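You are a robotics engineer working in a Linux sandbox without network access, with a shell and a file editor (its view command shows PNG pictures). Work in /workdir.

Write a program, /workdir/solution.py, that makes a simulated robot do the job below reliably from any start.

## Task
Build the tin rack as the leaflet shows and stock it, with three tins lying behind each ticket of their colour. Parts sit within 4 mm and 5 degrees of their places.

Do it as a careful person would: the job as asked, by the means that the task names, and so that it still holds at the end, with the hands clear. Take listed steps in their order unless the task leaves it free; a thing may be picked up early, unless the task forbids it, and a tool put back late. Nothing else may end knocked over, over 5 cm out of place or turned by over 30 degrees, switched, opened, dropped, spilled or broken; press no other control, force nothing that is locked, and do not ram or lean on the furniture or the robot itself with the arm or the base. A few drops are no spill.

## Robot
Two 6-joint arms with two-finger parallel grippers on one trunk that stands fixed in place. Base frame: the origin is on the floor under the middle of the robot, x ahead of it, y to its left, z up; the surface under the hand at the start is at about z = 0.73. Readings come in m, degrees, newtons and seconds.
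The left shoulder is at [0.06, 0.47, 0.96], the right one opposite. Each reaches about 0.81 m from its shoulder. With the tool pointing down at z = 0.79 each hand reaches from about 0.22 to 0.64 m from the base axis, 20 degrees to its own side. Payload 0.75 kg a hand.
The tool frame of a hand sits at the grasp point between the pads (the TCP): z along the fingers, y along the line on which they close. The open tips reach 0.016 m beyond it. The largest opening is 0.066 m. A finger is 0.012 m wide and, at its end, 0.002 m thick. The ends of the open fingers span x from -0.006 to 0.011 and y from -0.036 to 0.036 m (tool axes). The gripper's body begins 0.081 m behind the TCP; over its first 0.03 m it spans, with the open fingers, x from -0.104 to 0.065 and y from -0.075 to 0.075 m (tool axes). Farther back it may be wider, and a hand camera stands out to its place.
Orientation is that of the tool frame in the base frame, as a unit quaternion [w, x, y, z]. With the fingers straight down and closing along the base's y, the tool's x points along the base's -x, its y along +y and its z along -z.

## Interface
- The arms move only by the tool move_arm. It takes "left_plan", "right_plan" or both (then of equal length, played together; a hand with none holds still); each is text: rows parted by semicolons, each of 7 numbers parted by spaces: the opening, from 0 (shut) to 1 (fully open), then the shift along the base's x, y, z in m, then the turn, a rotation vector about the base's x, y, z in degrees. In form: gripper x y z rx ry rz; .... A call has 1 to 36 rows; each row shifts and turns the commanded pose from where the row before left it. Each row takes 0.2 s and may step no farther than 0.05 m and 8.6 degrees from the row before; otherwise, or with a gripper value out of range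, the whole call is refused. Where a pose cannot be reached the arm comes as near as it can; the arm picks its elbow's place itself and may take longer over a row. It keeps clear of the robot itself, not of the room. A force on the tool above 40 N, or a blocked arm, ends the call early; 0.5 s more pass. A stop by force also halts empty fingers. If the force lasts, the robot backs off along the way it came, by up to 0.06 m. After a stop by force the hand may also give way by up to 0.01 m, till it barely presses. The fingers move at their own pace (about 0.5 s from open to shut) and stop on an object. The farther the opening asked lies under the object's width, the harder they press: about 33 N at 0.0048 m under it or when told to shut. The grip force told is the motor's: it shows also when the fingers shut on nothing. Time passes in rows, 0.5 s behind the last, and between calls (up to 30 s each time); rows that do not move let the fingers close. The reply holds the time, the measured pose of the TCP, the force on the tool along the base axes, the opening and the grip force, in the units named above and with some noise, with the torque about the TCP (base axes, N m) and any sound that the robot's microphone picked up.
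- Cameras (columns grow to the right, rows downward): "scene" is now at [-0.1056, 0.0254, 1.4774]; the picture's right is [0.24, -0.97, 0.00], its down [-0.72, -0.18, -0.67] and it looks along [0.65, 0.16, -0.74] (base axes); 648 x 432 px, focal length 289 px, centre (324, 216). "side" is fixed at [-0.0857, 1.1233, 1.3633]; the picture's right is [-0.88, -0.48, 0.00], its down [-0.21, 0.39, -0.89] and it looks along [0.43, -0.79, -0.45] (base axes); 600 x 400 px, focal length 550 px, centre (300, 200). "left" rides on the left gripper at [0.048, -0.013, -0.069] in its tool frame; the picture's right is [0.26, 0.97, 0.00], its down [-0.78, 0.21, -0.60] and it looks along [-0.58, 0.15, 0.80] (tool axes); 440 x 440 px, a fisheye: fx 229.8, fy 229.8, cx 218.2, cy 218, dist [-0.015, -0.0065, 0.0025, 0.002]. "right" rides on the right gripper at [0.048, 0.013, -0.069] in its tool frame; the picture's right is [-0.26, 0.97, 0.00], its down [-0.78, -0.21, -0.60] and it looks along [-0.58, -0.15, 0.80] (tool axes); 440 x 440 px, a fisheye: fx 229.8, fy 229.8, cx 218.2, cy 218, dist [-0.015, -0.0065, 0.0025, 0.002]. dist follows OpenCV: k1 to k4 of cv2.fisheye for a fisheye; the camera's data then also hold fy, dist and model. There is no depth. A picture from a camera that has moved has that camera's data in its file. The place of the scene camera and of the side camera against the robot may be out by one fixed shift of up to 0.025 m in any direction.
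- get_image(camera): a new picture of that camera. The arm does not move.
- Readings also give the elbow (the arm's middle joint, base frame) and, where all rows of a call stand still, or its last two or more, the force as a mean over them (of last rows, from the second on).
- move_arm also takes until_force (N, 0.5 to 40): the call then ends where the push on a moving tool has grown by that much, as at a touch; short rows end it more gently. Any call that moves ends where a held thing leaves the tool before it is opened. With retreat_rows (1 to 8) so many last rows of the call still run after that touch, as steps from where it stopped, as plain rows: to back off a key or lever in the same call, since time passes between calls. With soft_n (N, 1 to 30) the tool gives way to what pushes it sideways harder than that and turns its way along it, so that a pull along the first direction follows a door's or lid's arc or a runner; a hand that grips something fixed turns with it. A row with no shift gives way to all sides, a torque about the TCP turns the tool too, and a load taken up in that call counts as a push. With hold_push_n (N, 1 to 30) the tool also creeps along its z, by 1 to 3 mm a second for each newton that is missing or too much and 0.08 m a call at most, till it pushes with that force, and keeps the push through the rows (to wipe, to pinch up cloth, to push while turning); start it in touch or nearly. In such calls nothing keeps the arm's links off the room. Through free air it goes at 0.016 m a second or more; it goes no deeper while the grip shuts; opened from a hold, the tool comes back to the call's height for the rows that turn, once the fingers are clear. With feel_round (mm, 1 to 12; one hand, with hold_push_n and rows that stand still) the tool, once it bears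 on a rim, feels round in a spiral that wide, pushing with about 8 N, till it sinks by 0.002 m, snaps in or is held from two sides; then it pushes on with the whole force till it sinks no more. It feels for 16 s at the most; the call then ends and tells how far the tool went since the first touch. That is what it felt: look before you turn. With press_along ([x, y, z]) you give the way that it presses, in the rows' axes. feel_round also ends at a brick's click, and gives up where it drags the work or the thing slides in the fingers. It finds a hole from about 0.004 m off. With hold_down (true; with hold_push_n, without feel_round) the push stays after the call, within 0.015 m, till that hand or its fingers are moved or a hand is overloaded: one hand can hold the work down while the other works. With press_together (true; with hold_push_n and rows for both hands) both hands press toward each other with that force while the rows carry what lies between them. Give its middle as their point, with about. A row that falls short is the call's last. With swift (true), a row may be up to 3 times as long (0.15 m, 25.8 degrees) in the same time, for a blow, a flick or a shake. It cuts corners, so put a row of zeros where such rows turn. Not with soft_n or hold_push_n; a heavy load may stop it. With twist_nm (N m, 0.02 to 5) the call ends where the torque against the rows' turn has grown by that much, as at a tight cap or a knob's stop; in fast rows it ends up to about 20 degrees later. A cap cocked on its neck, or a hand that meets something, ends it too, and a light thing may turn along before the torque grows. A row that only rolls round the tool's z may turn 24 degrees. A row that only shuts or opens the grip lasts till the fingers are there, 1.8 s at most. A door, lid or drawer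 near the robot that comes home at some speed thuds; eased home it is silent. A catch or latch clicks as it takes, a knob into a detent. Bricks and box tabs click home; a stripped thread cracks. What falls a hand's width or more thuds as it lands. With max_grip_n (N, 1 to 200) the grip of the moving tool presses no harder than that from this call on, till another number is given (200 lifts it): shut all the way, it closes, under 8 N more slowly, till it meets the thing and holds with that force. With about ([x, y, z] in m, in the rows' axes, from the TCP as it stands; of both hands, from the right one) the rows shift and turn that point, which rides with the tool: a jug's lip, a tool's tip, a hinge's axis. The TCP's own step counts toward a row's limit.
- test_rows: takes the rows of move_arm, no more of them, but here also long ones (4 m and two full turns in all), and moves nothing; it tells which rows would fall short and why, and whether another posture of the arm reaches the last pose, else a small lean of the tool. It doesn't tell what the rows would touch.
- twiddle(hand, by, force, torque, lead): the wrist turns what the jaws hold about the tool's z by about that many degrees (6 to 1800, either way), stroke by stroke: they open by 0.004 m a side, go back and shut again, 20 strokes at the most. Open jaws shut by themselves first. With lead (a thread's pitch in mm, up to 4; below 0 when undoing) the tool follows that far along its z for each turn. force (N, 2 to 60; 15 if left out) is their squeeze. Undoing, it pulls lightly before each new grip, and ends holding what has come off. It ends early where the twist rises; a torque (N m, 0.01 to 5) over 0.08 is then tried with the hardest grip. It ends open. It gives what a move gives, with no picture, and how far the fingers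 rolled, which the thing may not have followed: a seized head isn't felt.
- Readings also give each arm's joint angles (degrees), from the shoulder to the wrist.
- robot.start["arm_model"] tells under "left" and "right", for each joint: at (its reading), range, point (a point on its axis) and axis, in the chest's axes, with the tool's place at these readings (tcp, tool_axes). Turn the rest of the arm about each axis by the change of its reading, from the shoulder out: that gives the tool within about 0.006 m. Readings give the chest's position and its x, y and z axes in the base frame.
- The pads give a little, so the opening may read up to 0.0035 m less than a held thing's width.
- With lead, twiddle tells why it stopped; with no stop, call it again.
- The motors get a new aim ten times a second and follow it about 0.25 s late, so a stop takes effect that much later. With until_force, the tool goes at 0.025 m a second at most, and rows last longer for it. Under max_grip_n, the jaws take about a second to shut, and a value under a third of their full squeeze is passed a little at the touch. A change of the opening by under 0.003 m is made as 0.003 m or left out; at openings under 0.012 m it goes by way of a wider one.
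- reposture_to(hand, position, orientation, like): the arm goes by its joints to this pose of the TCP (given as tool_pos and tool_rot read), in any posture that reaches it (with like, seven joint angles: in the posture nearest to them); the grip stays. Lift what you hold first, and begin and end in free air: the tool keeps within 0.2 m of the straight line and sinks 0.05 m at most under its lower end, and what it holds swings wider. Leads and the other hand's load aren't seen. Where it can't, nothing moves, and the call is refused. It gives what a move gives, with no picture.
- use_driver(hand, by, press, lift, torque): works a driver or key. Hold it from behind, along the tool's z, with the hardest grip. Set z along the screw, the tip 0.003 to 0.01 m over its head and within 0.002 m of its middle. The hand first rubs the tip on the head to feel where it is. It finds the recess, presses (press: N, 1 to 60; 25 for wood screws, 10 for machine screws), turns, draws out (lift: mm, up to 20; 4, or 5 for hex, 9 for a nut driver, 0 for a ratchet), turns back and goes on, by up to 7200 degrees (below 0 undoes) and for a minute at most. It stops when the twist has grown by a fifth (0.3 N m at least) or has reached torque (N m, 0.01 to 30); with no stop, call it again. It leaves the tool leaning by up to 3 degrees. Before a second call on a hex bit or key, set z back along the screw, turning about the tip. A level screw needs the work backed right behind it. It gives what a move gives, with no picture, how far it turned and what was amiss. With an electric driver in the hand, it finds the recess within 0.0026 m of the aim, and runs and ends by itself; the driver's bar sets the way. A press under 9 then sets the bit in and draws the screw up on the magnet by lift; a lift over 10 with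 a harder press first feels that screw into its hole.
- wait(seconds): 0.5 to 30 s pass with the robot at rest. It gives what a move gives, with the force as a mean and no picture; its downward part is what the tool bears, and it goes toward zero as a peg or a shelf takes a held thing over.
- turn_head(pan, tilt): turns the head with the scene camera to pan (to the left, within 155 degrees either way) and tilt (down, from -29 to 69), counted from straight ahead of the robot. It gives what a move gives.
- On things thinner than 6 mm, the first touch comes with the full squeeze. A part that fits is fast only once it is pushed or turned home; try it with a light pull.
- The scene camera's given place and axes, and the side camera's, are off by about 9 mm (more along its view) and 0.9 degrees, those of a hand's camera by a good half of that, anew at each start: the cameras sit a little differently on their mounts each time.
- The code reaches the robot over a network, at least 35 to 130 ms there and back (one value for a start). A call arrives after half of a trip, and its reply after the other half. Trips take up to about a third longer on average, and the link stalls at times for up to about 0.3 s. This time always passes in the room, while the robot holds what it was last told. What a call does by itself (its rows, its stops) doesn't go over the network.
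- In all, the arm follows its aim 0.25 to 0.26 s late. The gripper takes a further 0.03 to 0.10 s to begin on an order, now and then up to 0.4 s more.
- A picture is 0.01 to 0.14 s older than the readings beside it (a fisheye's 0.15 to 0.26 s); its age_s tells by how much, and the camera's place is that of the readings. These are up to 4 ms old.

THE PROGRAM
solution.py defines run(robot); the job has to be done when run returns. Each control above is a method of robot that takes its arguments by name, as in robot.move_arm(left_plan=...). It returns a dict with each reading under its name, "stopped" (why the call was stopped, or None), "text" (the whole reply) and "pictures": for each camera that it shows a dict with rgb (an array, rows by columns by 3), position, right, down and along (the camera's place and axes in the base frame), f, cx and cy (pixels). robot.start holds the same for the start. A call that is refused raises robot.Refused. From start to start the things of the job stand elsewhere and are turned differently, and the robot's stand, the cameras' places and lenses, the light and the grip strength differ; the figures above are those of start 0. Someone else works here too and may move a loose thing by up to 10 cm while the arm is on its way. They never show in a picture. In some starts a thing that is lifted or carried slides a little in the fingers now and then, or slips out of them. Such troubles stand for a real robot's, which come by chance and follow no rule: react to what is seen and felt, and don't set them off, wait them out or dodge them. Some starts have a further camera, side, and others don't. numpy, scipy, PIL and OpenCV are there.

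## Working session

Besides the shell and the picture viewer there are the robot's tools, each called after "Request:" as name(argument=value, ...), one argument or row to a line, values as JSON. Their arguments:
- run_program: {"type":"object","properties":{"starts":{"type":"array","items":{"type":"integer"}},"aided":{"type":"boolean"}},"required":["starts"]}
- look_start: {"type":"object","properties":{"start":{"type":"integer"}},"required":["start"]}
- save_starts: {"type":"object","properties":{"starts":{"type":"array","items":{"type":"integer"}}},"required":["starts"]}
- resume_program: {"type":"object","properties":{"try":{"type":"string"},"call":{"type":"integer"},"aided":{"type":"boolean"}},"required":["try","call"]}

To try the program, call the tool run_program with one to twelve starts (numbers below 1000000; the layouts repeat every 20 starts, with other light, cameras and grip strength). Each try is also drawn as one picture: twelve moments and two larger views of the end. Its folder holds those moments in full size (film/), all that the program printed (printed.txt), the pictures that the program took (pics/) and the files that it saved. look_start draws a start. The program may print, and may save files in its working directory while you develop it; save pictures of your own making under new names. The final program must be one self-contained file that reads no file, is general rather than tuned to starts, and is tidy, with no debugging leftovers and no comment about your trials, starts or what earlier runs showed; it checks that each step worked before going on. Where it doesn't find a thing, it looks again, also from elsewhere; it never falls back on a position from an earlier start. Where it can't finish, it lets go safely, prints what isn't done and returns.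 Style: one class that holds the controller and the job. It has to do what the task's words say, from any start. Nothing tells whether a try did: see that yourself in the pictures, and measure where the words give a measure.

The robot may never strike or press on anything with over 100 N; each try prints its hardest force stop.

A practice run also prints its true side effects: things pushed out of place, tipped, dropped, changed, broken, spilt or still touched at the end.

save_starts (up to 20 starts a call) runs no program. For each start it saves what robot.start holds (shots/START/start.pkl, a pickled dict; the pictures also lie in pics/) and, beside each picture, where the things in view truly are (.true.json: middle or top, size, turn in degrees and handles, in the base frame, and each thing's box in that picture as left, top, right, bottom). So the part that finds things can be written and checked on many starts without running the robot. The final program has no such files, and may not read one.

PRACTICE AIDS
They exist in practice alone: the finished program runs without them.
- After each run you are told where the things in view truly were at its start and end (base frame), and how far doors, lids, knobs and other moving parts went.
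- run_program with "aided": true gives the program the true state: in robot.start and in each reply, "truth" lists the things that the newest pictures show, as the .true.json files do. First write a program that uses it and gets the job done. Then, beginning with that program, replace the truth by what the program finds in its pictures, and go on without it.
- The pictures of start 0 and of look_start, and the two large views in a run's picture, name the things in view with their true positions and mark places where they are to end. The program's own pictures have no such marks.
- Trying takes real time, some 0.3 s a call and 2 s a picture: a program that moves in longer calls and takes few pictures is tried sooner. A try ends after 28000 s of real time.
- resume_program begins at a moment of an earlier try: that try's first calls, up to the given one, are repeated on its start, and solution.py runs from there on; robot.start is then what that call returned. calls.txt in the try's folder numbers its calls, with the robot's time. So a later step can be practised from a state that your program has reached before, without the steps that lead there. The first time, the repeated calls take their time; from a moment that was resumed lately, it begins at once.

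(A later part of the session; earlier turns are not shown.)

```bash
cd /workdir; wc -l src/*.py; cat src/80_job.py
```

```text
   165 src/10_geometry.py
   268 src/20_shapes.py
   220 src/30_vision.py
   220 src/40_estimate.py
   273 src/50_look.py
   246 src/60_motion.py
   133 src/65_find.py
   106 src/70_plan.py
   381 src/80_job.py
    10 src/90_run.py
    96 src/x_dev.py
    51 src/x_drift.py
    12 src/x_full.py
    87 src/x_show.py
    10 src/x_survey.py
  2278 total

    # ------------------------------------------------------------ handling

    def feels(self, hand, name):
        """Whether the gap between the shut fingers is that of the thing."""
        width = self.things[name].shape.width
        return max(width - 4.5, 0.25) < self.arms[hand].gap / MM < width + 2.5

    def sees(self, camera, name):
        """Looks at a thing; false if it should show and does not. One that lies free has to show plainly."""
        view = self.look(camera, name)
        count, share = view.matches[name]
        return count < 12 or (share >= 0.25 if self.holder(name) else share * self.coloured(view, name) >= 0.55)

    def take(self, hand, name, grasp, roll, waiting, symmetry=np.eye(4)):
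        """Goes to a thing by way of a waiting pose, looks, and shuts the fingers on it."""
        thing, hold = self.things[name], symmetry @ rolled(grasp, roll)
        if not self.travel(hand, waiting(self.pose(name) @ hold), thing.shape.opening * MM):
            return False
        expected = self.frames[name].local
        seen = self.sees(hand, name)
        strayed = np.linalg.norm(apply(inv(expected) @ self.frames[name].local, thing.shape.middle) - thing.shape.middle)
        if not seen or (strayed > 8 * MM and not (thing.searches or self.holder(name))):
            thing.doubtful = not self.holder(name)
            return False
        tool = self.pose(name) @ hold
        if self.glide(hand, blend(waiting(tool), tool, 0.3), tool, pace=0.5):
            self.grip(hand, 0)
            if self.feels(hand, name):
                self.hang(name, hand, symmetry)
                pads, askew = shift(*apply(grasp, PAD)), abs(roll) * (1.0 if thing.kind == "ramp" else 0.2)
                self.assume(name, inv(grasp), spread(0.3, (0.6 + askew, 0, 0.6 + 0.1 * abs(roll))), (1, 3, 5), pads)
                self.loosen(name, spread((0.6, 0, 0.6), (0, 0.6, 0)), pads)
                self.arms[hand].held = name
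                return True
        self.grip(hand, thing.shape.opening * MM)
        self.glide(hand, waiting(tool))
        thing.doubtful = not self.holder(name)
        return False

    def slide(self, name, move, handle):
        """Slides a thing by a move in its own axes, holding its own wall or that of a part in its clips."""
        frame, (wall, width) = self.frames[name], self.things[handle].shape.wall
        opening = (width + 20) * MM
        for _ in range(3):
            if not all(self.find_again(other) for other in (name, handle) if self.things[other].doubtful):
                return False
            grasps = np.array([inv(self.pose(name)) @ self.pose(handle) @ wall @ hand_pose((0, 0, 0), yaw, pitch)
                               for yaw in (0, 180) for pitch in range(-45, 46, 15)]) @ shift(z=-0.016)
            start, costs = frame.local, grasps[:, 2, 2]
            for local in (start @ move, start):
                frame.local = local
                costs = costs + [self.rate(hand, name, [(self.pose(name), 0, 0.0)], grasps, 0.05, opening)[0]
                                 for hand in HANDS]
            side, number = np.unravel_index(costs.argmin(), costs.shape)
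            hand, grasp = HANDS[side], grasps[number]
            if not (np.isfinite(costs.min()) and self.travel(hand, approach(self.pose(name) @ grasp), opening)):
                return False
            gripped = self.sees(hand, handle) and self.glide(hand, self.pose(name) @ grasp, pace=0.4)
            if gripped:
                self.grip(hand, 0)
                gripped = abs(self.arms[hand].gap / MM - width) < 5
            if gripped:
                self.glide(hand, self.pose(name) @ move @ grasp, pace=0.15, touching=True)
                self.assume(name, inv(self.pose(frame.parent)) @ self.pose(hand) @ inv(grasp), spread(3, 2.5),
                            (0, 1, 5), shift(*grasp[:3, 3]))
            self.grip(hand, opening)
            self.glide(hand, approach(self.pose(name) @ grasp))
            if gripped:
                self.look_over(name)
                return True
            self.things[handle].doubtful = True
        return False

    def make_room(self, name):
        """Slides a ramp that is hemmed in, or another one beside it, by its lip; tells whether it did."""
        ramps = [other for other, thing in self.things.items() if thing.kind == "ramp" and other not in self.seated
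                 and not thing.doubtful and self.pose(other)[2, 2] > 0.95]
        if name in ramps and self.pick_cost(name) > 3:
            for ramp in sorted(ramps, key=lambda other: other != name):
                move = self.best_move(ramp, cuboid((0, -15, 15), (-45, -25, 25, 45), [0]), lambda: self.pick_cost(name))
                if move is not None and self.slide(ramp, move, ramp):
                    return True
        return False

    def pick(self, name, seat):
        """Lifts a thing by the hand and the grasp that get it to its seat most easily; after misses, by others."""
        thing, support = self.things[name], self.frames[name].parent
        loads = solids(self.thing_pieces((name, "base", *KIT)))
        if clearance(apply(raised(self.pose(name), 15 * MM), thing.shape.skin), loads) < -2.5 * MM:
            raise RuntimeError(f"something lies on the {thing.kind}")
        onward = self.costs_to_go(name, seat, 2)
        rated = {hand: self.pick_costs(hand, name) for hand in HANDS}
        costs = np.array([rated[hand][0] + onward[hand] for hand in HANDS])
        costs += self.random.random(costs.shape) * max(thing.searches - 1, 0)
        if not np.isfinite(costs.min()):
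            raise RuntimeError(f"no hand can bring the {thing.kind} to its place")
        side, number = np.unravel_index(costs.argmin(), costs.shape)
        hand, roll = HANDS[side], self.pick_ways(name)[rated[HANDS[side]][1][number]][1]
        if self.take(hand, name, self.grasps[thing.kind].poses[number], roll, approach):
            thing.origin, tool = self.pose(name), self.pose(hand)
            self.glide(hand, raised(tool, thing.shape.lift * MM), touching=True)
            if support:
                self.loosen(support, NUDGE)
            if self.pose(hand)[2, 3] - tool[2, 3] > (thing.shape.lift - 12) * MM:
                self.inspect(name, [hand])
            else:
                self.glide(hand, tool, pace=0.3, touching=True)
                self.let_go(hand, name, support)
                thing.doubtful = True

    def lose(self, hand, name):
        """Takes note that a thing has left the fingers, and lifts the hand off it."""
        self.hang(name, None)
        self.arms[hand].held, self.things[name].doubtful = None, True
        self.glide(hand, raised(self.pose(hand), 0.04))

    def hand_over(self, giver, name, costs):
        """Passes the held thing to the other hand, which takes it by the cheapest grasp that can be met."""
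        taker, shape, grasps = OTHER[giver], self.things[name].shape, self.grasps[self.things[name].kind]
        for k in np.argsort(costs)[:min(12, np.isfinite(costs).sum())]:
            for meeting in self.meetings(giver, shape.turnover @ grasps.poses[k]):
                if not (self.travel(giver, meeting @ inv(self.frames[name].local)) and self.inspect(name, [giver])):
                    return
                if self.take(taker, name, grasps.poses[k], 0, lambda T: T @ shift(z=-BACK_OFF), shape.turnover):
                    self.arms[giver].held = None
                    self.grip(giver, shape.opening * MM)
                    self.glide(giver, self.pose(giver) @ shift(z=-BACK_OFF))
                    self.loosen(name, spread((1, 0, 1), (0, 1, 0)), self.pads_on(taker, name))
                    self.look(giver, name)
                return
        raise RuntimeError(f"the hands cannot pass the {self.things[name].kind} between them")

    def watch(self, hand, name, stations):
        """Puts the free hand where its camera best sees the base and the other hand's load at the first station."""
        other, shape = OTHER[hand], self.things[name].shape
        working = [self.solve(other, tool) for tool in stations]
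        pieces = sum((self.arm_pieces(other, joints, FULL_GAP) for joints in working), [])
        pieces += [(name, shape, tool @ self.frames[name].local) for tool in stations]
        obstacles = solids(pieces + self.thing_pieces() + [("room", ROOM, np.eye(4))])
        target = apply(stations[0] @ self.frames[name].local, shape.middle)
        points, angles = self.moving_skin(hand, FULL_GAP), {side: arm.angles for side, arm in self.arms.items()}
        self.arms[other].angles = working[0] - self.arms[other].error
        views = []
        for wish in cuboid(range(-180, 180, 20), (12, 25, 40), (0.15, 0.2, 0.26, 0.33)):
            tool = self.viewpoint(hand, target, *wish, 18)
            joints = self.solve(hand, tool)
            if self.strain(hand, joints) < 0.6 and self.room_at(hand, joints, points, obstacles) >= NEAR:
                self.arms[hand].angles = joints - self.arms[hand].error
                owners = self.sample(self.views[hand], [name, "base"], 9).groups // 1000
                views.append((np.sum(owners == 0) * np.sqrt(min(np.sum(owners == 1), 120)), tool))
        for side, arm in self.arms.items():
            arm.angles = angles[side]
        views.sort(key=lambda view: -view[0])
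        return any(self.travel(hand, tool, FULL_GAP, False) for score, tool in views[:4] if score > 0)

    def offset(self, name, seat):
        """How far a thing is from a seat, as a shift and a turn in the base's axes."""
        return difference(seat, inv(self.pose("base")) @ self.pose(name))

    def above(self, name, way, height, x=0.0, y=0.0):
        """The tool's pose when the held thing is so many mm above and beside a pose on the base."""
        return self.pose("base") @ shift(x * MM, y * MM, height * MM) @ way @ inv(self.frames[name].local)

    def inspect(self, name, cameras):
        """Looks how a held thing lies in the fingers now."""
        hand = self.holder(name)
        self.loosen(name, SLIDE + WOBBLE, self.pads_on(hand, name))
        if not self.feels(hand, name):
            return False
        seen = [self.sees(camera, name) for camera in cameras]
        if not any(seen):
            self.find_in_hand(self.views[cameras[0]], name)
        return all(seen)

    def lower(self, hand, name, way, ledges, cameras):
        """Presses the held thing down past the ledges, circling where it catches; tells whether it is down."""
        caught = 0
        while caught < 4:
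            height = self.offset(name, way)[2] / MM
            level = min(height, max([0] + [ledge for ledge in ledges if ledge < height + 2.5]))
            if level == 0 and self.things[name].kind == "tin":
                self.glide(hand, self.above(name, way, 0), pace=0.3, touching=True)
            else:
                circle = [self.above(name, way, level, (0.5 + caught) * np.cos(angle), (0.5 + caught) * np.sin(angle))
                          for angle in np.arange(9) * np.pi / 3 if caught]
                self.press(hand, self.above(name, way, level), *circle)
            self.loosen("base", spread((0.7, 0.7, 0), (0, 0, 0.2)))
            reached = self.offset(name, way)[2] / MM
            if not self.feels(hand, name):
                return False
            if reached < 2.5 + 3.5 * (self.things[name].kind == "tin"):
                return True
            caught = caught + 1 if reached > level - 3 else 0
            if caught and not self.inspect(name, cameras):
                return False
        return False

    def place(self, hand, name, seat, way):
        """Lowers the held thing to a pose on the base, under both hands' cameras, and lets go."""
        shape, other = self.things[name].shape, OTHER[hand]
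        drop = ramp_top(seat[0, 3] / MM) - ramp_top(way[0, 3] / MM) + (way[2, 3] - seat[2, 3]) / MM
        ledges = [ledge - drop for ledge in shape.ledges]
        if not (self.travel(hand, self.above(name, way, ledges[0] + 30)) and self.inspect(name, [hand])):
            return
        stations = [self.above(name, way, height) for height in (ledges[0] + 8, 0, ledges[0] + 30)]
        cameras = [other, hand] if self.watch(other, name, stations + [approach(stations[1])]) else [hand]
        if not (self.glide(hand, *(self.above(name, way, ledges[0] + height) for height in (22, 10)), pace=0.4)
                and self.inspect(name, cameras)):
            return
        if not self.lower(hand, name, way, ledges, cameras):
            if self.feels(hand, name):
                self.glide(hand, raised(self.pose(hand), (ledges[0] + 20) * MM - self.offset(name, way)[2]),
                           touching=True)
            return
        self.let_go(hand, name, "base")
        if self.things[name].kind == "tin":
            self.assume(name, seat, spread((1.5, 3, 1), (0, 1, 1.5)))
        else:
            self.loosen(name, spread(0.9, 0.6))
        matches = [self.look(camera, name).matches[name] for camera in cameras]
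        self.things[name].doubtful = not any(count >= 12 and share >= 0.55 for count, share in matches)

    def let_go(self, hand, name, support):
        shape, tool = self.things[name].shape, self.pose(hand)
        self.hang(name, support)
        self.arms[hand].held = None
        self.glide(hand, tool, touching=True)
        self.grip(hand, (shape.width + RELEASE) * MM)
        self.glide(hand, approach(tool))

    def carry_on(self, hand, name, seat):
        """Seats the held thing, or passes it to the other hand if that is the better one for it."""
        grasps = self.grasps[self.things[name].kind]
        own, choice = self.place_costs(hand, name, seat, inv(self.frames[name].local)[None])
        index = np.argmin([np.linalg.norm(difference(G, inv(self.frames[name].local)) / spread(10, 10))
                           for G in grasps.poses])
        costs = np.where(grasps.apart[index], self.costs_to_go(name, seat, 1)[OTHER[hand]] + grasps.costs, np.inf)
        if own[0] + grasps.costs[index] > HANDOVER + costs.min() + 0.5:
            self.hand_over(hand, name, costs)
        elif np.isfinite(own[0]):
            self.place(hand, name, seat, inv(self.pose("base")) @ self.place_ways(name, seat)[choice[0]][0])
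        else:
            raise RuntimeError(f"the {self.things[name].kind} is held so that it cannot be seated")

    def sits(self, name, seat):
        """Whether a thing is in its seat; a part that is all the way down has no play to the sides."""
        limits = spread(8, (8, 180, 8)) if self.things[name].kind == "tin" else spread((6, 6, 3.5), 4)
        return (abs(self.offset(name, seat)) < limits).all()

    def bring(self, name, seat):
        """Takes a thing through whatever steps it still needs until it is seen in its seat."""
        thing = self.things[name]
        for _ in range(16):
            hand = self.holder(name)
            lost = [other for other in ("base", self.frames[name].parent, name)
                    if other in self.things and self.things[other].doubtful]
            if hand and not self.feels(hand, name):
                self.lose(hand, name)
            elif lost:
                guesses = [thing.origin, self.pose("base") @ seat] if lost[0] == name else []
                if not self.find_again(lost[0], *guesses):
                    raise RuntimeError(f"the {self.things[lost[0]].kind} is not to be found")
            elif hand:
                self.carry_on(hand, name, seat)
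            elif self.sits(name, seat):
                self.hang(name, "base")
                if thing.kind != "tin":
                    self.assume(name, seat, spread(0.5, 0.5))
                self.seated[name] = seat
                return
            elif not self.make_room(name):
                self.pick(name, seat)
        raise RuntimeError(f"the {thing.kind} would not go into its place")

    def put_down(self, hand):
        """Sets what a hand holds on a free part of the table, upright if it can; else on whatever is below it."""
        name = self.arms[hand].held
        shape, hanging = self.things[name].shape, shift(*-self.middle(name)) @ self.pose(name)
        hanging = raised(hanging, -apply(hanging, shape.skin)[:, 2].min())
        things = solids(self.thing_pieces([name]))
        places = shift(*self.random.uniform((0.32, -0.62, TABLE), (0.72, 0.62, TABLE), (400, 3)).T)
        places = places @ turn(2, self.random.uniform(-np.pi, np.pi, len(places)))
        ways = [(T @ rest, 0, cost) for rest, cost in ((shape.rests[0], 0.0), (hanging, 5.0)) for T in places
                if clearance(apply(T @ rest, shape.skin), things) > 15 * MM]
        grasp = inv(self.frames[name].local)
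        if ways:
            costs, choice = self.rate(hand, name, ways, grasp[None], 0.05, (shape.width + RELEASE) * MM)
            if np.isfinite(costs[0]):
                self.travel(hand, raised(ways[choice[0]][0] @ grasp, 0.05))
        tools = raised(self.pose(hand), -np.arange(0, 0.8, 0.002))
        room = clearance(apply(tools, self.moving_skin(hand, self.arms[hand].gap)), self.obstacles(hand))
        self.glide(hand, tools[np.argmax(room < MM)], pace=0.3, touching=True)
        self.let_go(hand, name, None)

    # ------------------------------------------------------------ the job

    def draw_nearer(self):
        """Slides the base a little if its back, where the header goes, is hard to reach."""
        header = next(name for name, thing in self.things.items() if thing.kind == "header")
        move = self.best_move("base", product((0, -20, -38), (0, -8, 8), (0, -4, 4, -8, 8)),
                              lambda: self.whole_cost(header, seats("header")[0]))
        if move is not None:
            self.slide("base", move, "base")

    def fetch_from_back(self, tray):
        """Draws a tray nearer if its hindmost divider is hard to reach, seats that, and pushes the tray back."""
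        upright = [name for name in self.family(tray) if self.things[name].kind in ("divider", "header")]
        upright.sort(key=lambda name: self.middle(name)[0])
        if len(upright) > 1 and self.pick_cost(upright[-1]) > 2.4 and self.slide(tray, at(-72, 0, 0), upright[0]):
            empty = self.empty(seats("divider"))
            self.bring(upright[-1], min(empty, key=lambda seat: self.whole_cost(upright[-1], seat)))
            self.slide(tray, at(45, 0, 0), upright[0])

    def empty(self, places):
        return [seat for seat in places if not any(np.allclose(seat, T) for T in self.seated.values())]

    def fill(self, kind, places, colour=None):
        """Brings things of a kind and colour to those of the places that are still empty."""
        while self.empty(places):
            for name, thing in self.things.items():
                if thing.doubtful and thing.searches < 3:
                    self.find_again(name)
            names = [name for name, thing in self.things.items() if thing.kind == kind and name not in self.seated
                     and colour in (None, self.colour(name))]
            if not names:
                raise RuntimeError(f"no {kind} is left for an empty place")
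            empty = self.empty(places)
            placed = [(name, seat) for name in names for seat in empty if self.sits(name, seat)]
            _, name, number = self.match_up(names, empty)[0]
            self.bring(*(placed[0] if placed else (name, empty[number])))

    def look_over(self, name):
        """Looks at the base or a tray with each hand from two sides; tells the best match of each thing on it."""
        best = {}
        for hand, azimuth in product(HANDS, (-45, 0)):
            if self.view_from(hand, name, azimuth, 50, 0.26):
                for other, (count, share) in self.views[hand].matches.items():
                    if count >= 12:
                        best[other] = max(best.get(other, 0), share)
        return best

    def check_rack(self):
        """Looks whether all that was seated still is; what is not, counts as not done again."""
        for name in self.seated:
            self.loosen(name, spread(0.7, 0.5))
        shares = self.look_over("base")
        amiss = [name for name, seat in self.seated.items() if shares.get(name, 1) < 0.4 or not self.sits(name, seat)]
        for name in amiss:
            self.things[name].doubtful = True
            del self.seated[name]
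        return not amiss

    def steps(self):
        """The leaflet's steps, as the kind of thing, its places and its colour."""
        steps = [(kind, seats(kind), None) for kind in ("ramp", "divider", "header")]
        steps += [("ticket", [seat], colour) for colour, seat in zip(LANES, seats("ticket"))][::-1]
        return steps + [("tin", [tin_seat(colour, row)], colour) for row in range(3) for colour in LANES]

    def work(self):
        self.survey()
        self.draw_nearer()
        for _ in range(3):
            for kind, places, colour in self.steps():
                if kind == "divider":
                    for tray in KIT:
                        self.fetch_from_back(tray)
                self.fill(kind, places, colour)
            if self.check_rack():
                return

    def leave(self):
        """Puts down what the hands hold, takes them clear, and prints what is not done."""
        for hand, arm in self.arms.items():
            if arm.held:
                self.put_down(hand)
        for hand in HANDS:
            self.park(hand)
        for kind, places, colour in self.steps():
            if self.empty(places):
                print(f"Not done: {len(self.empty(places))} x {colour + ' ' if colour else ''}{kind}")
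```

```bash
cd /workdir; cat src/10_geometry.py src/20_shapes.py
```

```text
"""Builds the tin rack and stocks it, with two arms and their cameras."""
from itertools import product
from types import SimpleNamespace

import cv2
import numpy as np
from scipy.optimize import linear_sum_assignment
from scipy.spatial import ConvexHull
from scipy.spatial.distance import cdist
from scipy.spatial.transform import Rotation

MM = 1e-3
DEG = np.pi / 180
HANDS = ("left", "right")
OTHER = {"left": "right", "right": "left"}


# ---------------------------------------------------------------- rigid motions

def shift(x=0.0, y=0.0, z=0.0):
    """A translation; the arguments may be arrays."""
    x, y, z = np.broadcast_arrays(x, y, z)
    T = np.broadcast_to(np.eye(4), x.shape + (4, 4)).copy()
    T[..., 0, 3], T[..., 1, 3], T[..., 2, 3] = x, y, z
    return T


def turn(axis, angle):
    """A rotation about the axis 0, 1 or 2; the angle may be an array."""
    angle = np.asarray(angle, float)
    i, j = (axis + 1) % 3, (axis + 2) % 3
    T = np.broadcast_to(np.eye(4), angle.shape + (4, 4)).copy()
    T[..., i, i] = T[..., j, j] = np.cos(angle)
    T[..., j, i] = np.sin(angle)
    T[..., i, j] = -np.sin(angle)
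    return T


def at(x, y, z, yaw=0):
    """A level pose, from mm and degrees."""
    return shift(x * MM, y * MM, z * MM) @ turn(2, yaw * DEG)


def inv(T):
    out = T.copy()
    out[..., :3, :3] = np.swapaxes(T[..., :3, :3], -1, -2)
    out[..., :3, 3] = -(out[..., :3, :3] @ T[..., :3, 3:])[..., 0]
    return out


def apply(T, points):
    return np.asarray(points) @ np.swapaxes(T[..., :3, :3], -1, -2) + (
        T[:3, 3] if T.ndim == 2 else T[..., None, :3, 3])


def to_pose(step):
    """The pose made of a shift and a rotation vector."""
    T = shift(*step[:3])
    T[:3, :3] = Rotation.from_rotvec(step[3:]).as_matrix()
    return T


def to_step(T):
    return np.r_[T[:3, 3], Rotation.from_matrix(T[:3, :3]).as_rotvec()]


def difference(A, B):
    """Shift and rotation vector, in the outer axes, that take pose A to pose B."""
    return np.r_[B[:3, 3] - A[:3, 3], Rotation.from_matrix(B[:3, :3] @ A[:3, :3].T).as_rotvec()]


def moved(A, step):
    """The pose A after a shift and a turn about its own origin, both in the outer axes."""
    T = to_pose(step) @ A
    T[:3, 3] = A[:3, 3] + step[:3]
    return T


def blend(A, B, share):
    return moved(A, difference(A, B) * share)


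def adjoint(T):
    """Takes a small shift and turn from the frame T to the outer frame."""
    A = np.kron(np.eye(2), T[:3, :3])
    A[:3, 3:] = np.cross(T[:3, 3], T[:3, :3].T).T
    return A


def unit(v):
    v = np.asarray(v, float)
    return v / (np.linalg.norm(v, axis=-1, keepdims=True) + 1e-12)


# ---------------------------------------------------------------- the arms

UPPER_ARM = (0.06, 0.3)
FOREARM = 0.3
WRIST_TO_TCP = 0.1997
JOINT_AXES = (2, 1, 1, 2, 1, 2)
JOINT_LOW = np.array([-170, -100, 24, -165, 10, -170]) * DEG
JOINT_HIGH = np.array([170, 69, 172, 165, 122, 170]) * DEG
REAL_JOINTS = [0, 1, 3, 4, 5, 6]
FULL_GAP = 0.066
PAD = np.array([3, 0, 10]) * MM

# How far each joint trails its command, as a first guess and how sure that is: by an offset,
# by the lever of the hand's weight, by a load's torque, by friction, and by friction under weight.
LAG = np.array([[0, 0, 0.3, 0.30, 0], [0, 2.5, 0.32, 0.12, 1.38], [0, 2.0, 0.25, 0.14, 0.8],
                [0, 5.2, 0.6, 0.16, 0], [0, 2.0, 0.6, 0.12, 0], [0, 0, 0.6, 0.30, 0]]) * DEG
LAG_DOUBT = np.array([0.12, 0.4, 0.1, 0.08, 0.2]) * DEG
STICK_SLIP = 0.25 * DEG


def links(shoulder, q):
    """The frames after each of the six joints; the last one is the tool's."""
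    q = np.asarray(q)
    steps = (shift(*shoulder), np.eye(4), shift(UPPER_ARM[0], 0, UPPER_ARM[1]),
             shift(z=FOREARM), np.eye(4), shift(z=WRIST_TO_TCP))
    frames, T = [], np.eye(4)
    for j, axis in enumerate(JOINT_AXES):
        T = T @ steps[j] @ turn(axis, q[..., j])
        frames.append(T)
    return frames


def forward(shoulder, q):
    return links(shoulder, q)[-1]


def jacobian(shoulder, q):
    """Shift and turn of the tool, in the base axes, for a turn of each joint."""
    frames = links(shoulder, q)
    axes = np.array([T[:3, axis] for T, axis in zip(frames, JOINT_AXES)])
    levers = frames[-1][:3, 3] - np.array([T[:3, 3] for T in frames])
    return np.vstack([np.cross(axes, levers).T, axes.T])


def inverse(shoulder, T):
    """Joint angles with the elbow up and the wrist bent down, and the wrist's distance."""
    d = T[..., :3, 3] - WRIST_TO_TCP * T[..., :3, 2] - shoulder
    reach = np.linalg.norm(d, axis=-1)
    a, b, offset = np.hypot(*UPPER_ARM), FOREARM, np.arctan2(*UPPER_ARM)
    bend = np.arccos(np.clip((reach ** 2 - a * a - b * b) / (2 * a * b), -1, 1))
    q1 = np.arctan2(d[..., 1], d[..., 0])
    q2 = (np.arctan2(np.hypot(d[..., 0], d[..., 1]), d[..., 2]) - offset
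          - np.arctan2(b * np.sin(bend), a + b * np.cos(bend)))
    q3 = offset + bend
    W = inv(turn(2, q1) @ turn(1, q2 + q3)) @ T
    q4 = np.arctan2(W[..., 1, 2], W[..., 0, 2])
    q5 = np.arccos(np.clip(W[..., 2, 2], -1, 1))
    q6 = np.arctan2(W[..., 2, 1], -W[..., 2, 0])
    return np.stack([q1, q2, q3, q4, q5, q6], -1), reach


def rise(shoulder, q, point):
    """How far a point of the tool's frame rises with a turn of each joint."""
    J = jacobian(shoulder, q)
    return J[2] + np.cross(J[3:].T, forward(shoulder, q)[:3, :3] @ point)[:, 2]


def hand_pose(position, yaw=0.0, pitch=0.0, roll=0.0):
    """A tool pose with the fingers down, then leant back, leant sideways and turned (degrees)."""
    return (shift(*position) @ turn(2, yaw * DEG) @ turn(0, roll * DEG)
            @ turn(1, (180 - pitch) * DEG))


# ---------------------------------------------------------------- shapes
# Sizes are in mm. A part's x runs along it, its z up, and the fingers close along its y.

PLANES = 14
TABLE = 0.73
TRAY_FLOOR = 4
BASE_TOP = 16
POCKET_DEPTH = 12
TAB_DEPTH = 10
TICKET_DEPTH = 14
LANES = {"red": 81, "green": 0, "blue": -81}
SLOTS = (121.5, 40.5, -40.5, -121.5)
TIN_RADIUS = 27


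def edge(a, b, face1, face2, dark=0, smooth=0, group=-1):
    """An edge from a to b; the faces are vectors across its two sides.

    dark is 1 where face 1 is the darker one and -1 where face 2 is. A smooth edge
    shows only as an outline. Edges of one group share their error in a picture.
    """
    return np.r_[np.r_[a, b, face1, face2] * MM, dark, smooth, group]


def extruded(outline, half):
    return [(x, y, z) for x, z in outline for y in (-half, half)]


def cuboid(xs, ys, zs):
    return [(x, y, z) for x in xs for y in ys for z in zs]


def prism_edges(outline, half):
    """The edges of an outline in x and z that is drawn out along y."""
    outline = np.array(outline, float)
    after = np.roll(outline, -1, 0)
    sense = np.sign(np.sum(outline[:, 0] * after[:, 1] - outline[:, 1] * after[:, 0]))
    edges = []
    for z, a, b in zip(np.roll(outline, 1, 0), outline, after):
        dx, dz = unit(b - a) * 8 * sense
        for y in (-half, half):
            edges.append(edge((a[0], y, a[1]), (b[0], y, b[1]), (-dz, 0, dx), (0, -2 * y, 0)))
        edges.append(edge((a[0], -half, a[1]), (a[0], half, a[1]),
                          np.insert(b - a, 1, 0), np.insert(z - a, 1, 0)))
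    return edges


def marking(corners, dark=0):
    """The edges of a rectangle that is painted on a face or sunk into it."""
    c = np.array(corners, float)
    edges = []
    for i in range(4):
        across = c[i - 1] - c[i]
        edges.append(edge(c[i], c[(i + 1) % 4], unit(across) * min(8, np.linalg.norm(across)),
                          -8 * unit(across), dark))
    return edges


def rectangle(x0, x1, y0, y1, z):
    return [(x0, y0, z), (x1, y0, z), (x1, y1, z), (x0, y1, z)]


def patch(xs, ys, zs, colour, count=8):
    """Points on a grid that have one colour."""
    axes = [np.unique(np.linspace(v[0], v[-1], count)) for v in (xs, ys, zs)]
    return [(p, colour) for p in cuboid(*axes)]


def make_shape(edges, solids, colours=(), spacing=12, middle=(0, 0, 0), tilts=(0,), yaws=range(-39, 40, 3), **facts):
    """Edges to see, convex solids that hide and collide, points on their skin, and the ways to lie on the table.

    What can be slid about has a wall to hold it by: the fingertips' pose there, and its thickness.
    """
    planes, skin = [], []
    for corners in solids:
        hull = ConvexHull(np.array(corners, float))
        faces = np.unique(hull.equations.round(6), axis=0) * [1, 1, 1, MM]
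        planes.append(np.resize(faces, (PLANES, 4)))
        for a, b, c in hull.points[hull.simplices]:
            n = int(max(np.linalg.norm(v) for v in (a - b, b - c, c - a)) / spacing) + 1
            i, j = np.triu_indices(n + 1)
            skin.append(a + np.outer(i / n, b - a) + np.outer(1 - j / n, c - a))
    skin = np.vstack([np.vstack(solids)] + skin)
    first = np.unique(np.round(skin / spacing), axis=0, return_index=True)[1]
    skin = skin[np.union1d(first, np.arange(sum(map(len, solids))))]
    edges = np.array(edges).reshape(-1, 15)
    edges[:, 14] = np.where(edges[:, 14] < 0, np.arange(len(edges)), edges[:, 14])
    rests = turn(0, np.array(tilts) * DEG) @ shift(*np.array(middle) * -MM)
    rests[:, 2, 3] -= apply(rests, skin * MM)[..., 2].min(1)
    return SimpleNamespace(
        edges=edges, planes=np.array(planes), skin=skin * MM, middle=np.array(middle) * MM, rests=rests, yaws=yaws,
        bounds=np.array([(np.min(s, 0), np.max(s, 0)) for s in solids], float) * MM,
        spots=np.array([p for p, _ in colours], float).reshape(-1, 3) * MM,
        colours=[c for _, c in colours], **facts)


def make_part(edges, solids, colours, pads, spacing=12, **facts):
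    """A shape that is carried; pads lists where the fingers may hold it, as (x, z, cost).

    The hand may lean along it by the pitches, and sideways by the rolls, each with its cost.
    It comes free of its tray after a lift, and can catch on the rack at the ledges' heights.
    """
    usual = dict(pitches=range(-90, 91, 15), rolls={roll: roll ** 2 / 10 for roll in range(-15, 16, 5)},
                 turnover=np.eye(4), opening=22, lift=45, tilts=(0, 30, -30, 60, -60, 90, -90), yaws=range(0, 360, 4))
    return make_shape(edges, solids, colours, spacing, pads=pads, **{**usual, **facts})


def ramp_top(x):
    return 16.8 + (x + 95.5) * 0.1803


def divider_top(x):
    return np.interp(x, (-106.7, -94.7, 76.5), (40.1, 52.1, 85.7))


def base_shape():
    outline = [(-123.7, 0), (120, 0), (120, BASE_TOP), (-123.7, BASE_TOP)]
    edges = prism_edges(outline, 135)
    edges.append(edge((-112.4, -135, BASE_TOP), (-112.4, 135, BASE_TOP), (8, 0, 0), (-8, 0, 0), 1))
    for y in LANES.values():
        edges += marking(rectangle(-108, 108, y - 25.5, y + 25.5, BASE_TOP))
    for y in SLOTS:
        for x in (-65, 45):
            edges += marking(rectangle(x - 20.5, x + 20.5, y - 3.3, y + 3.3, BASE_TOP), 1)
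    colours = (patch((-100, 110), (-125, 125), (BASE_TOP,), "brown")
               + patch((-118,), (-125, 125), (BASE_TOP,), "white", 24)
               + patch((-140,), (-125, 125), (0,), "wood", 12)
               + patch((-100, 110), (-146,), (0,), "wood") + patch((-100, 110), (146,), (0,), "wood"))
    return make_shape(edges, [extruded(outline, 135)], colours, 40, wall=(at(-116, 0, 8, 90), 15.7))


def tray_shape(first_clip):
    edges, x, y = [], 174.5, 139.2
    for z, inset in ((9, 0), (0, 1)):
        corners = np.array(rectangle(inset - x, x - inset, inset - y, y - inset, z), float)
        for i in range(4):
            a, b = corners[i], corners[(i + 1) % 4]
            along, inward = 16 * unit(b - a), 8 * unit(corners[i - 1] - a)
            edges.append(edge(a + along, b - along, inward, (0, 0, 9 - 2 * z), 1, 1))
    colours = patch((8 - x, x - 8), (8 - y, y - 8), (TRAY_FLOOR,), "teal", 16)
    for side in (-1, 1):
        colours += patch((-x, x), (side * (y + 12),), (0,), "wood", 12)
        for end in (-1, 1):
            colours += patch((end * (x + 15), end * (x + 70)), (side * (y - 25), side * (y - 8)), (0,), "not teal", 3)
    clips = [cuboid((first_clip, 163), ys, (0, 30)) for ys in ((72, 88), (-68, -52))]
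    return make_shape(edges, [cuboid((2 - x, x - 2), (2 - y, y - 2), (0, TRAY_FLOOR))] + clips, colours, 60)


def leaflet_shape():
    half, top = 210, (110, 275)
    sheet = [(0, -half, 0), (0, half, 0), (top[0], half, top[1]), (top[0], -half, top[1])]
    colours = [((top[0] * s, y, top[1] * s), "white")
               for s in (0.04, 0.1, 0.3, 0.5) for y in np.linspace(12 - half, half - 12, 16)]
    colours += patch((-15,), (-half, half), (0,), "wood", 24)
    for side in (-1, 1):
        colours += patch((0, 40), (side * (half + 20),), (0,), "wood", 6)
    return make_shape(marking(sheet, -1), [extruded([(0, 0), top, (top[0] + 60, 0)], half)], colours, 80)


def ramp_shape():
    wedge = [(-95.5, ramp_top(-95.5)), (107.5, ramp_top(107.5)), (107.5, 2.7)]
    lip = [(-107.5, 2.7), (-107.5, 58), (-95.5, 58)]
    edges = prism_edges(lip + wedge, 25) + marking(rectangle(-102.9, -100.1, -20.5, 20.5, 54), 1)
    solids = [extruded(wedge + [(-95.5, 2.7)], 25), extruded(lip + [(-95.5, 2.7)], 25)]
    colours = [((x, y, ramp_top(x)), "wood") for x in np.linspace(-80, 100, 8) for y in (-17, 17)]
    pads = [(x, ramp_top(x) - depth, cost) for x in np.arange(-26.5, 66, 13) for depth, cost in ((15, 0), (8, 0.3))]
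    return make_part(edges, solids, colours, pads, width=50, opening=62, middle=(12.5, 0, 20), weight=2.2,
                     lift=30, ledges=[POCKET_DEPTH], tilts=(0, 90, -90), rolls={0: 0, -5: 0.8, 5: 0.8, -10: 3, 10: 3},
                     wall=(at(-101.5, 0, 37, 90), 12))


def divider_shape():
    front = [(-106.7, 0), (-106.7, 40.1), (-94.7, 52.1), (76.5, 85.7), (92.8, 85.7), (95.75, 80.7)]
    floor = [(95.75, 67.7), (102.45, 67.7)]
    back = [(102.45, 80.7), (105.4, 85.7), (116.3, 85.7), (116.3, 0)]
    tabs = [[(x + 20, 0), (x + 20, 1 - TAB_DEPTH), (x - 20, 1 - TAB_DEPTH), (x - 20, 0)] for x in (45, -65)]
    pieces = [front + [(95.75, 0)], floor + [(90, 0), (108, 0)], back + [(102.45, 0)]] + tabs
    colours = [((x, 0, divider_top(x)), "wood") for x in np.linspace(-90, 85, 10)]
    pads = [(x, divider_top(x) - depth, cost) for x in range(-85, 76, 20) for depth, cost in ((22, 0), (11, 0.25))]
    return make_part(prism_edges(front + floor + back + tabs[0] + tabs[1], 3), [extruded(p, 3) for p in pieces],
                     colours, pads, width=6, middle=(15, 0, 35), weight=0.6, ledges=[TAB_DEPTH], wall=(at(5, 0, 46), 6))


def header_shape():
    outline, half = [(133.5, 0), (133.5, 56.5), (-133.5, 56.5), (-133.5, 0)], 3.33
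    for x in SLOTS[::-1]:
        outline += [(x - 5.5, 0), (x - half, 6), (x - half, 17.5), (x + half, 17.5), (x + half, 6), (x + 5.5, 0)]
    label = [(-100, -3.2, 35.8), (100, -3.2, 35.8), (100, -3.2, 53), (-100, -3.2, 53)]
    solids = [cuboid((-133.5, 133.5), (-3, 3), (17.5, 56.5))]
    solids += [cuboid(xs, (-3, 3), (0, 30))
               for xs in ((-133.5, -127), (-116, -46), (-35, 35), (46, 116), (127, 133.5))]
    pads = [(x, 56.5 - depth, cost) for x in range(-100, 101, 20) for depth, cost in ((18, 0), (9, 0.25))]
    return make_part(prism_edges(outline, 3) + marking(label, 1), solids, patch((-120, 120), (-3.2,), (26,), "wood", 10),
                     pads, width=6, middle=(0, 0, 29), weight=0.5, ledges=[35.5, 18], wall=(at(0, 0, 32), 6))


def ticket_shape():
    outline = [(-20, 36), (-20, 5), (-17, 0), (17, 0), (20, 5), (20, 36)]
    colours = sum((patch((-14, 14), (y,), (15, 21), "label", 3) for y in (-1.1, 1.1)), [])
    pads = [(x, z, cost + abs(x) / 60) for x in (-13, 0, 13) for z, cost in ((30, 0), (33, 0.5))]
    return make_part(prism_edges(outline, 1), [extruded(outline, 1)], colours, pads, 8, width=2, opening=18,
                     middle=(0, 0, 18), weight=0.03, lift=35, ledges=[TICKET_DEPTH], pitches=range(-90, 91, 10),
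                     yaws=range(0, 180, 12))


def tin_shape():
    angles = np.arange(24) * 15 * DEG
    ring = np.c_[0 * angles, np.cos(angles), np.sin(angles)] * TIN_RADIUS
    x = np.array([1.0, 0, 0])
    edges = []
    for z, a, b in zip(np.roll(ring, 1, 0), ring, np.roll(ring, -1, 0)):
        edges.append(edge(a - 30 * x, a + 30 * x, b - a, z - a, smooth=1, group=len(edges)))
        for k, end in enumerate((-x, x)):
            edges.append(edge(a + 35 * end, b + 35 * end, -8 * end, -0.3 * a, group=1 + 3 * k))
            edges.append(edge(a + 24 * end, b + 24 * end, -8 * end, 3 * end, 1, group=2 + 3 * k))
            edges.append(edge(a + 26.6 * end, b + 26.6 * end, 3.5 * end, -3 * end, 1, group=3 + 3 * k))
    colours = [(a + s * x, "label") for a in ring[::2] for s in (-21, -12, 0, 12, 21)]
    return make_part(edges, [np.vstack([ring[::2] - 35 * x, ring[::2] + 35 * x])], colours,
                     [(0, -2, 0), (-15, -2, 0.1), (15, -2, 0.1)], width=54, opening=66, middle=(0, 0, 0), weight=1.7,
                     pitches=range(-45, 46, 15), rolls={roll: (roll / 50) ** 2 for roll in range(-40, 41, 10)},
                     turnover=turn(0, np.pi), lift=30, ledges=[48], tilts=(0,), yaws=range(-180, 0, 9))


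def finger_shape(side):
    corners = [(x, side * y, z) for z, xs, thick in ((16, (-3, 9), 2.5), (-45, (-24, 30), 30), (-81, (-19, 24), 30))
               for x in xs for y in (0, thick)]
    return make_shape([], [corners], spacing=7)


def palm_shape():
    return make_shape([], [cuboid((-20, 25), (-75, 75), (-97, -76)), cuboid((-104, -55), (-25, 25), (-130, -90)),
                           cuboid((-55, 28), (-30, 30), (-135, -97)), cuboid((-28, 28), (-30, 30), (-225, -135))],
                      spacing=16)


SHAPES = {
    "base": base_shape(), "leaflet": leaflet_shape(),
    "parts tray": tray_shape(74), "tins tray": tray_shape(95),
    "ramp": ramp_shape(), "divider": divider_shape(), "header": header_shape(),
    "ticket": ticket_shape(), "tin": tin_shape(),
}
TRAY_RIM = make_shape([], [cuboid(xs, ys, (0, 80)) for side in (-1, 1) for xs, ys in (
    ((side * 171, side * 172), (-137, 137)), ((-172, 172), (side * 136, side * 137)))], spacing=5000)
FINGERS = {side: finger_shape(side) for side in (-1, 1)}
PALM = palm_shape()
LENS = make_shape([], [cuboid((-12, 12), (-12, 12), (-14, 9)), cuboid((-30, 5), (-10, 10), (-40, -14))], spacing=10)
LENS_PLACE = np.array([48, 0, -69]) * MM
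HAND_BALLS = ((3, 3, 10, 8), (3, 5, -5, 13), (3, 8, -25, 20), (3, 10, -50, 28), (2, 0, -87, 26), (2, 50, -87, 26),
              (48, 13, -72, 17), (32, 0, -97, 22), (-80, 0, -110, 32), (-35, 0, -116, 28), (0, 0, -150, 38),
              (0, 0, -200, 38))
FOREARM_LINK = make_shape([], [cuboid((-27, 27), (-32, 32), (-25, 300))], spacing=40)
UPPER_LINK = make_shape([], [cuboid((-25, 45), (-45, 45), (-30, 325))], spacing=60)
MOUNTS = [[(60 + 115 * np.cos(angle), y + 115 * np.sin(angle), z) for angle in np.arange(8) * 45 * DEG for z in (0, 1020)]
          for y in (-470, 470)]
ROOM = make_shape([], [cuboid((-300, 190), (-900, 900), (0, 840)), cuboid((0, 1500), (-1500, 1500), (0, 730)), *MOUNTS],
                  spacing=5000)

# What each tray holds, and where.
KIT = {
    "parts tray": [("ramp", at(78 * i - 135.3, 21, TRAY_FLOOR, -90)) for i in range(3)]
    + [("ticket", at(78 * i - 135.3, -119, TRAY_FLOOR)) for i in range(3)]
    + [("divider", at(36 * i + 81.7, 4.4, TRAY_FLOOR + TAB_DEPTH, -90)) for i in range(3)],
    "tins tray": [("tin", at(84 * i - 134.6, 90 * j + 0.6, TRAY_FLOOR + TIN_RADIUS, -90))
                  for i in range(3) for j in (1, 0, -1)]
    + [("header", at(102, 0.6, TRAY_FLOOR + 0.4, -90)), ("divider", at(150.3, 5.4, TRAY_FLOOR + TAB_DEPTH, -90))],
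}
```

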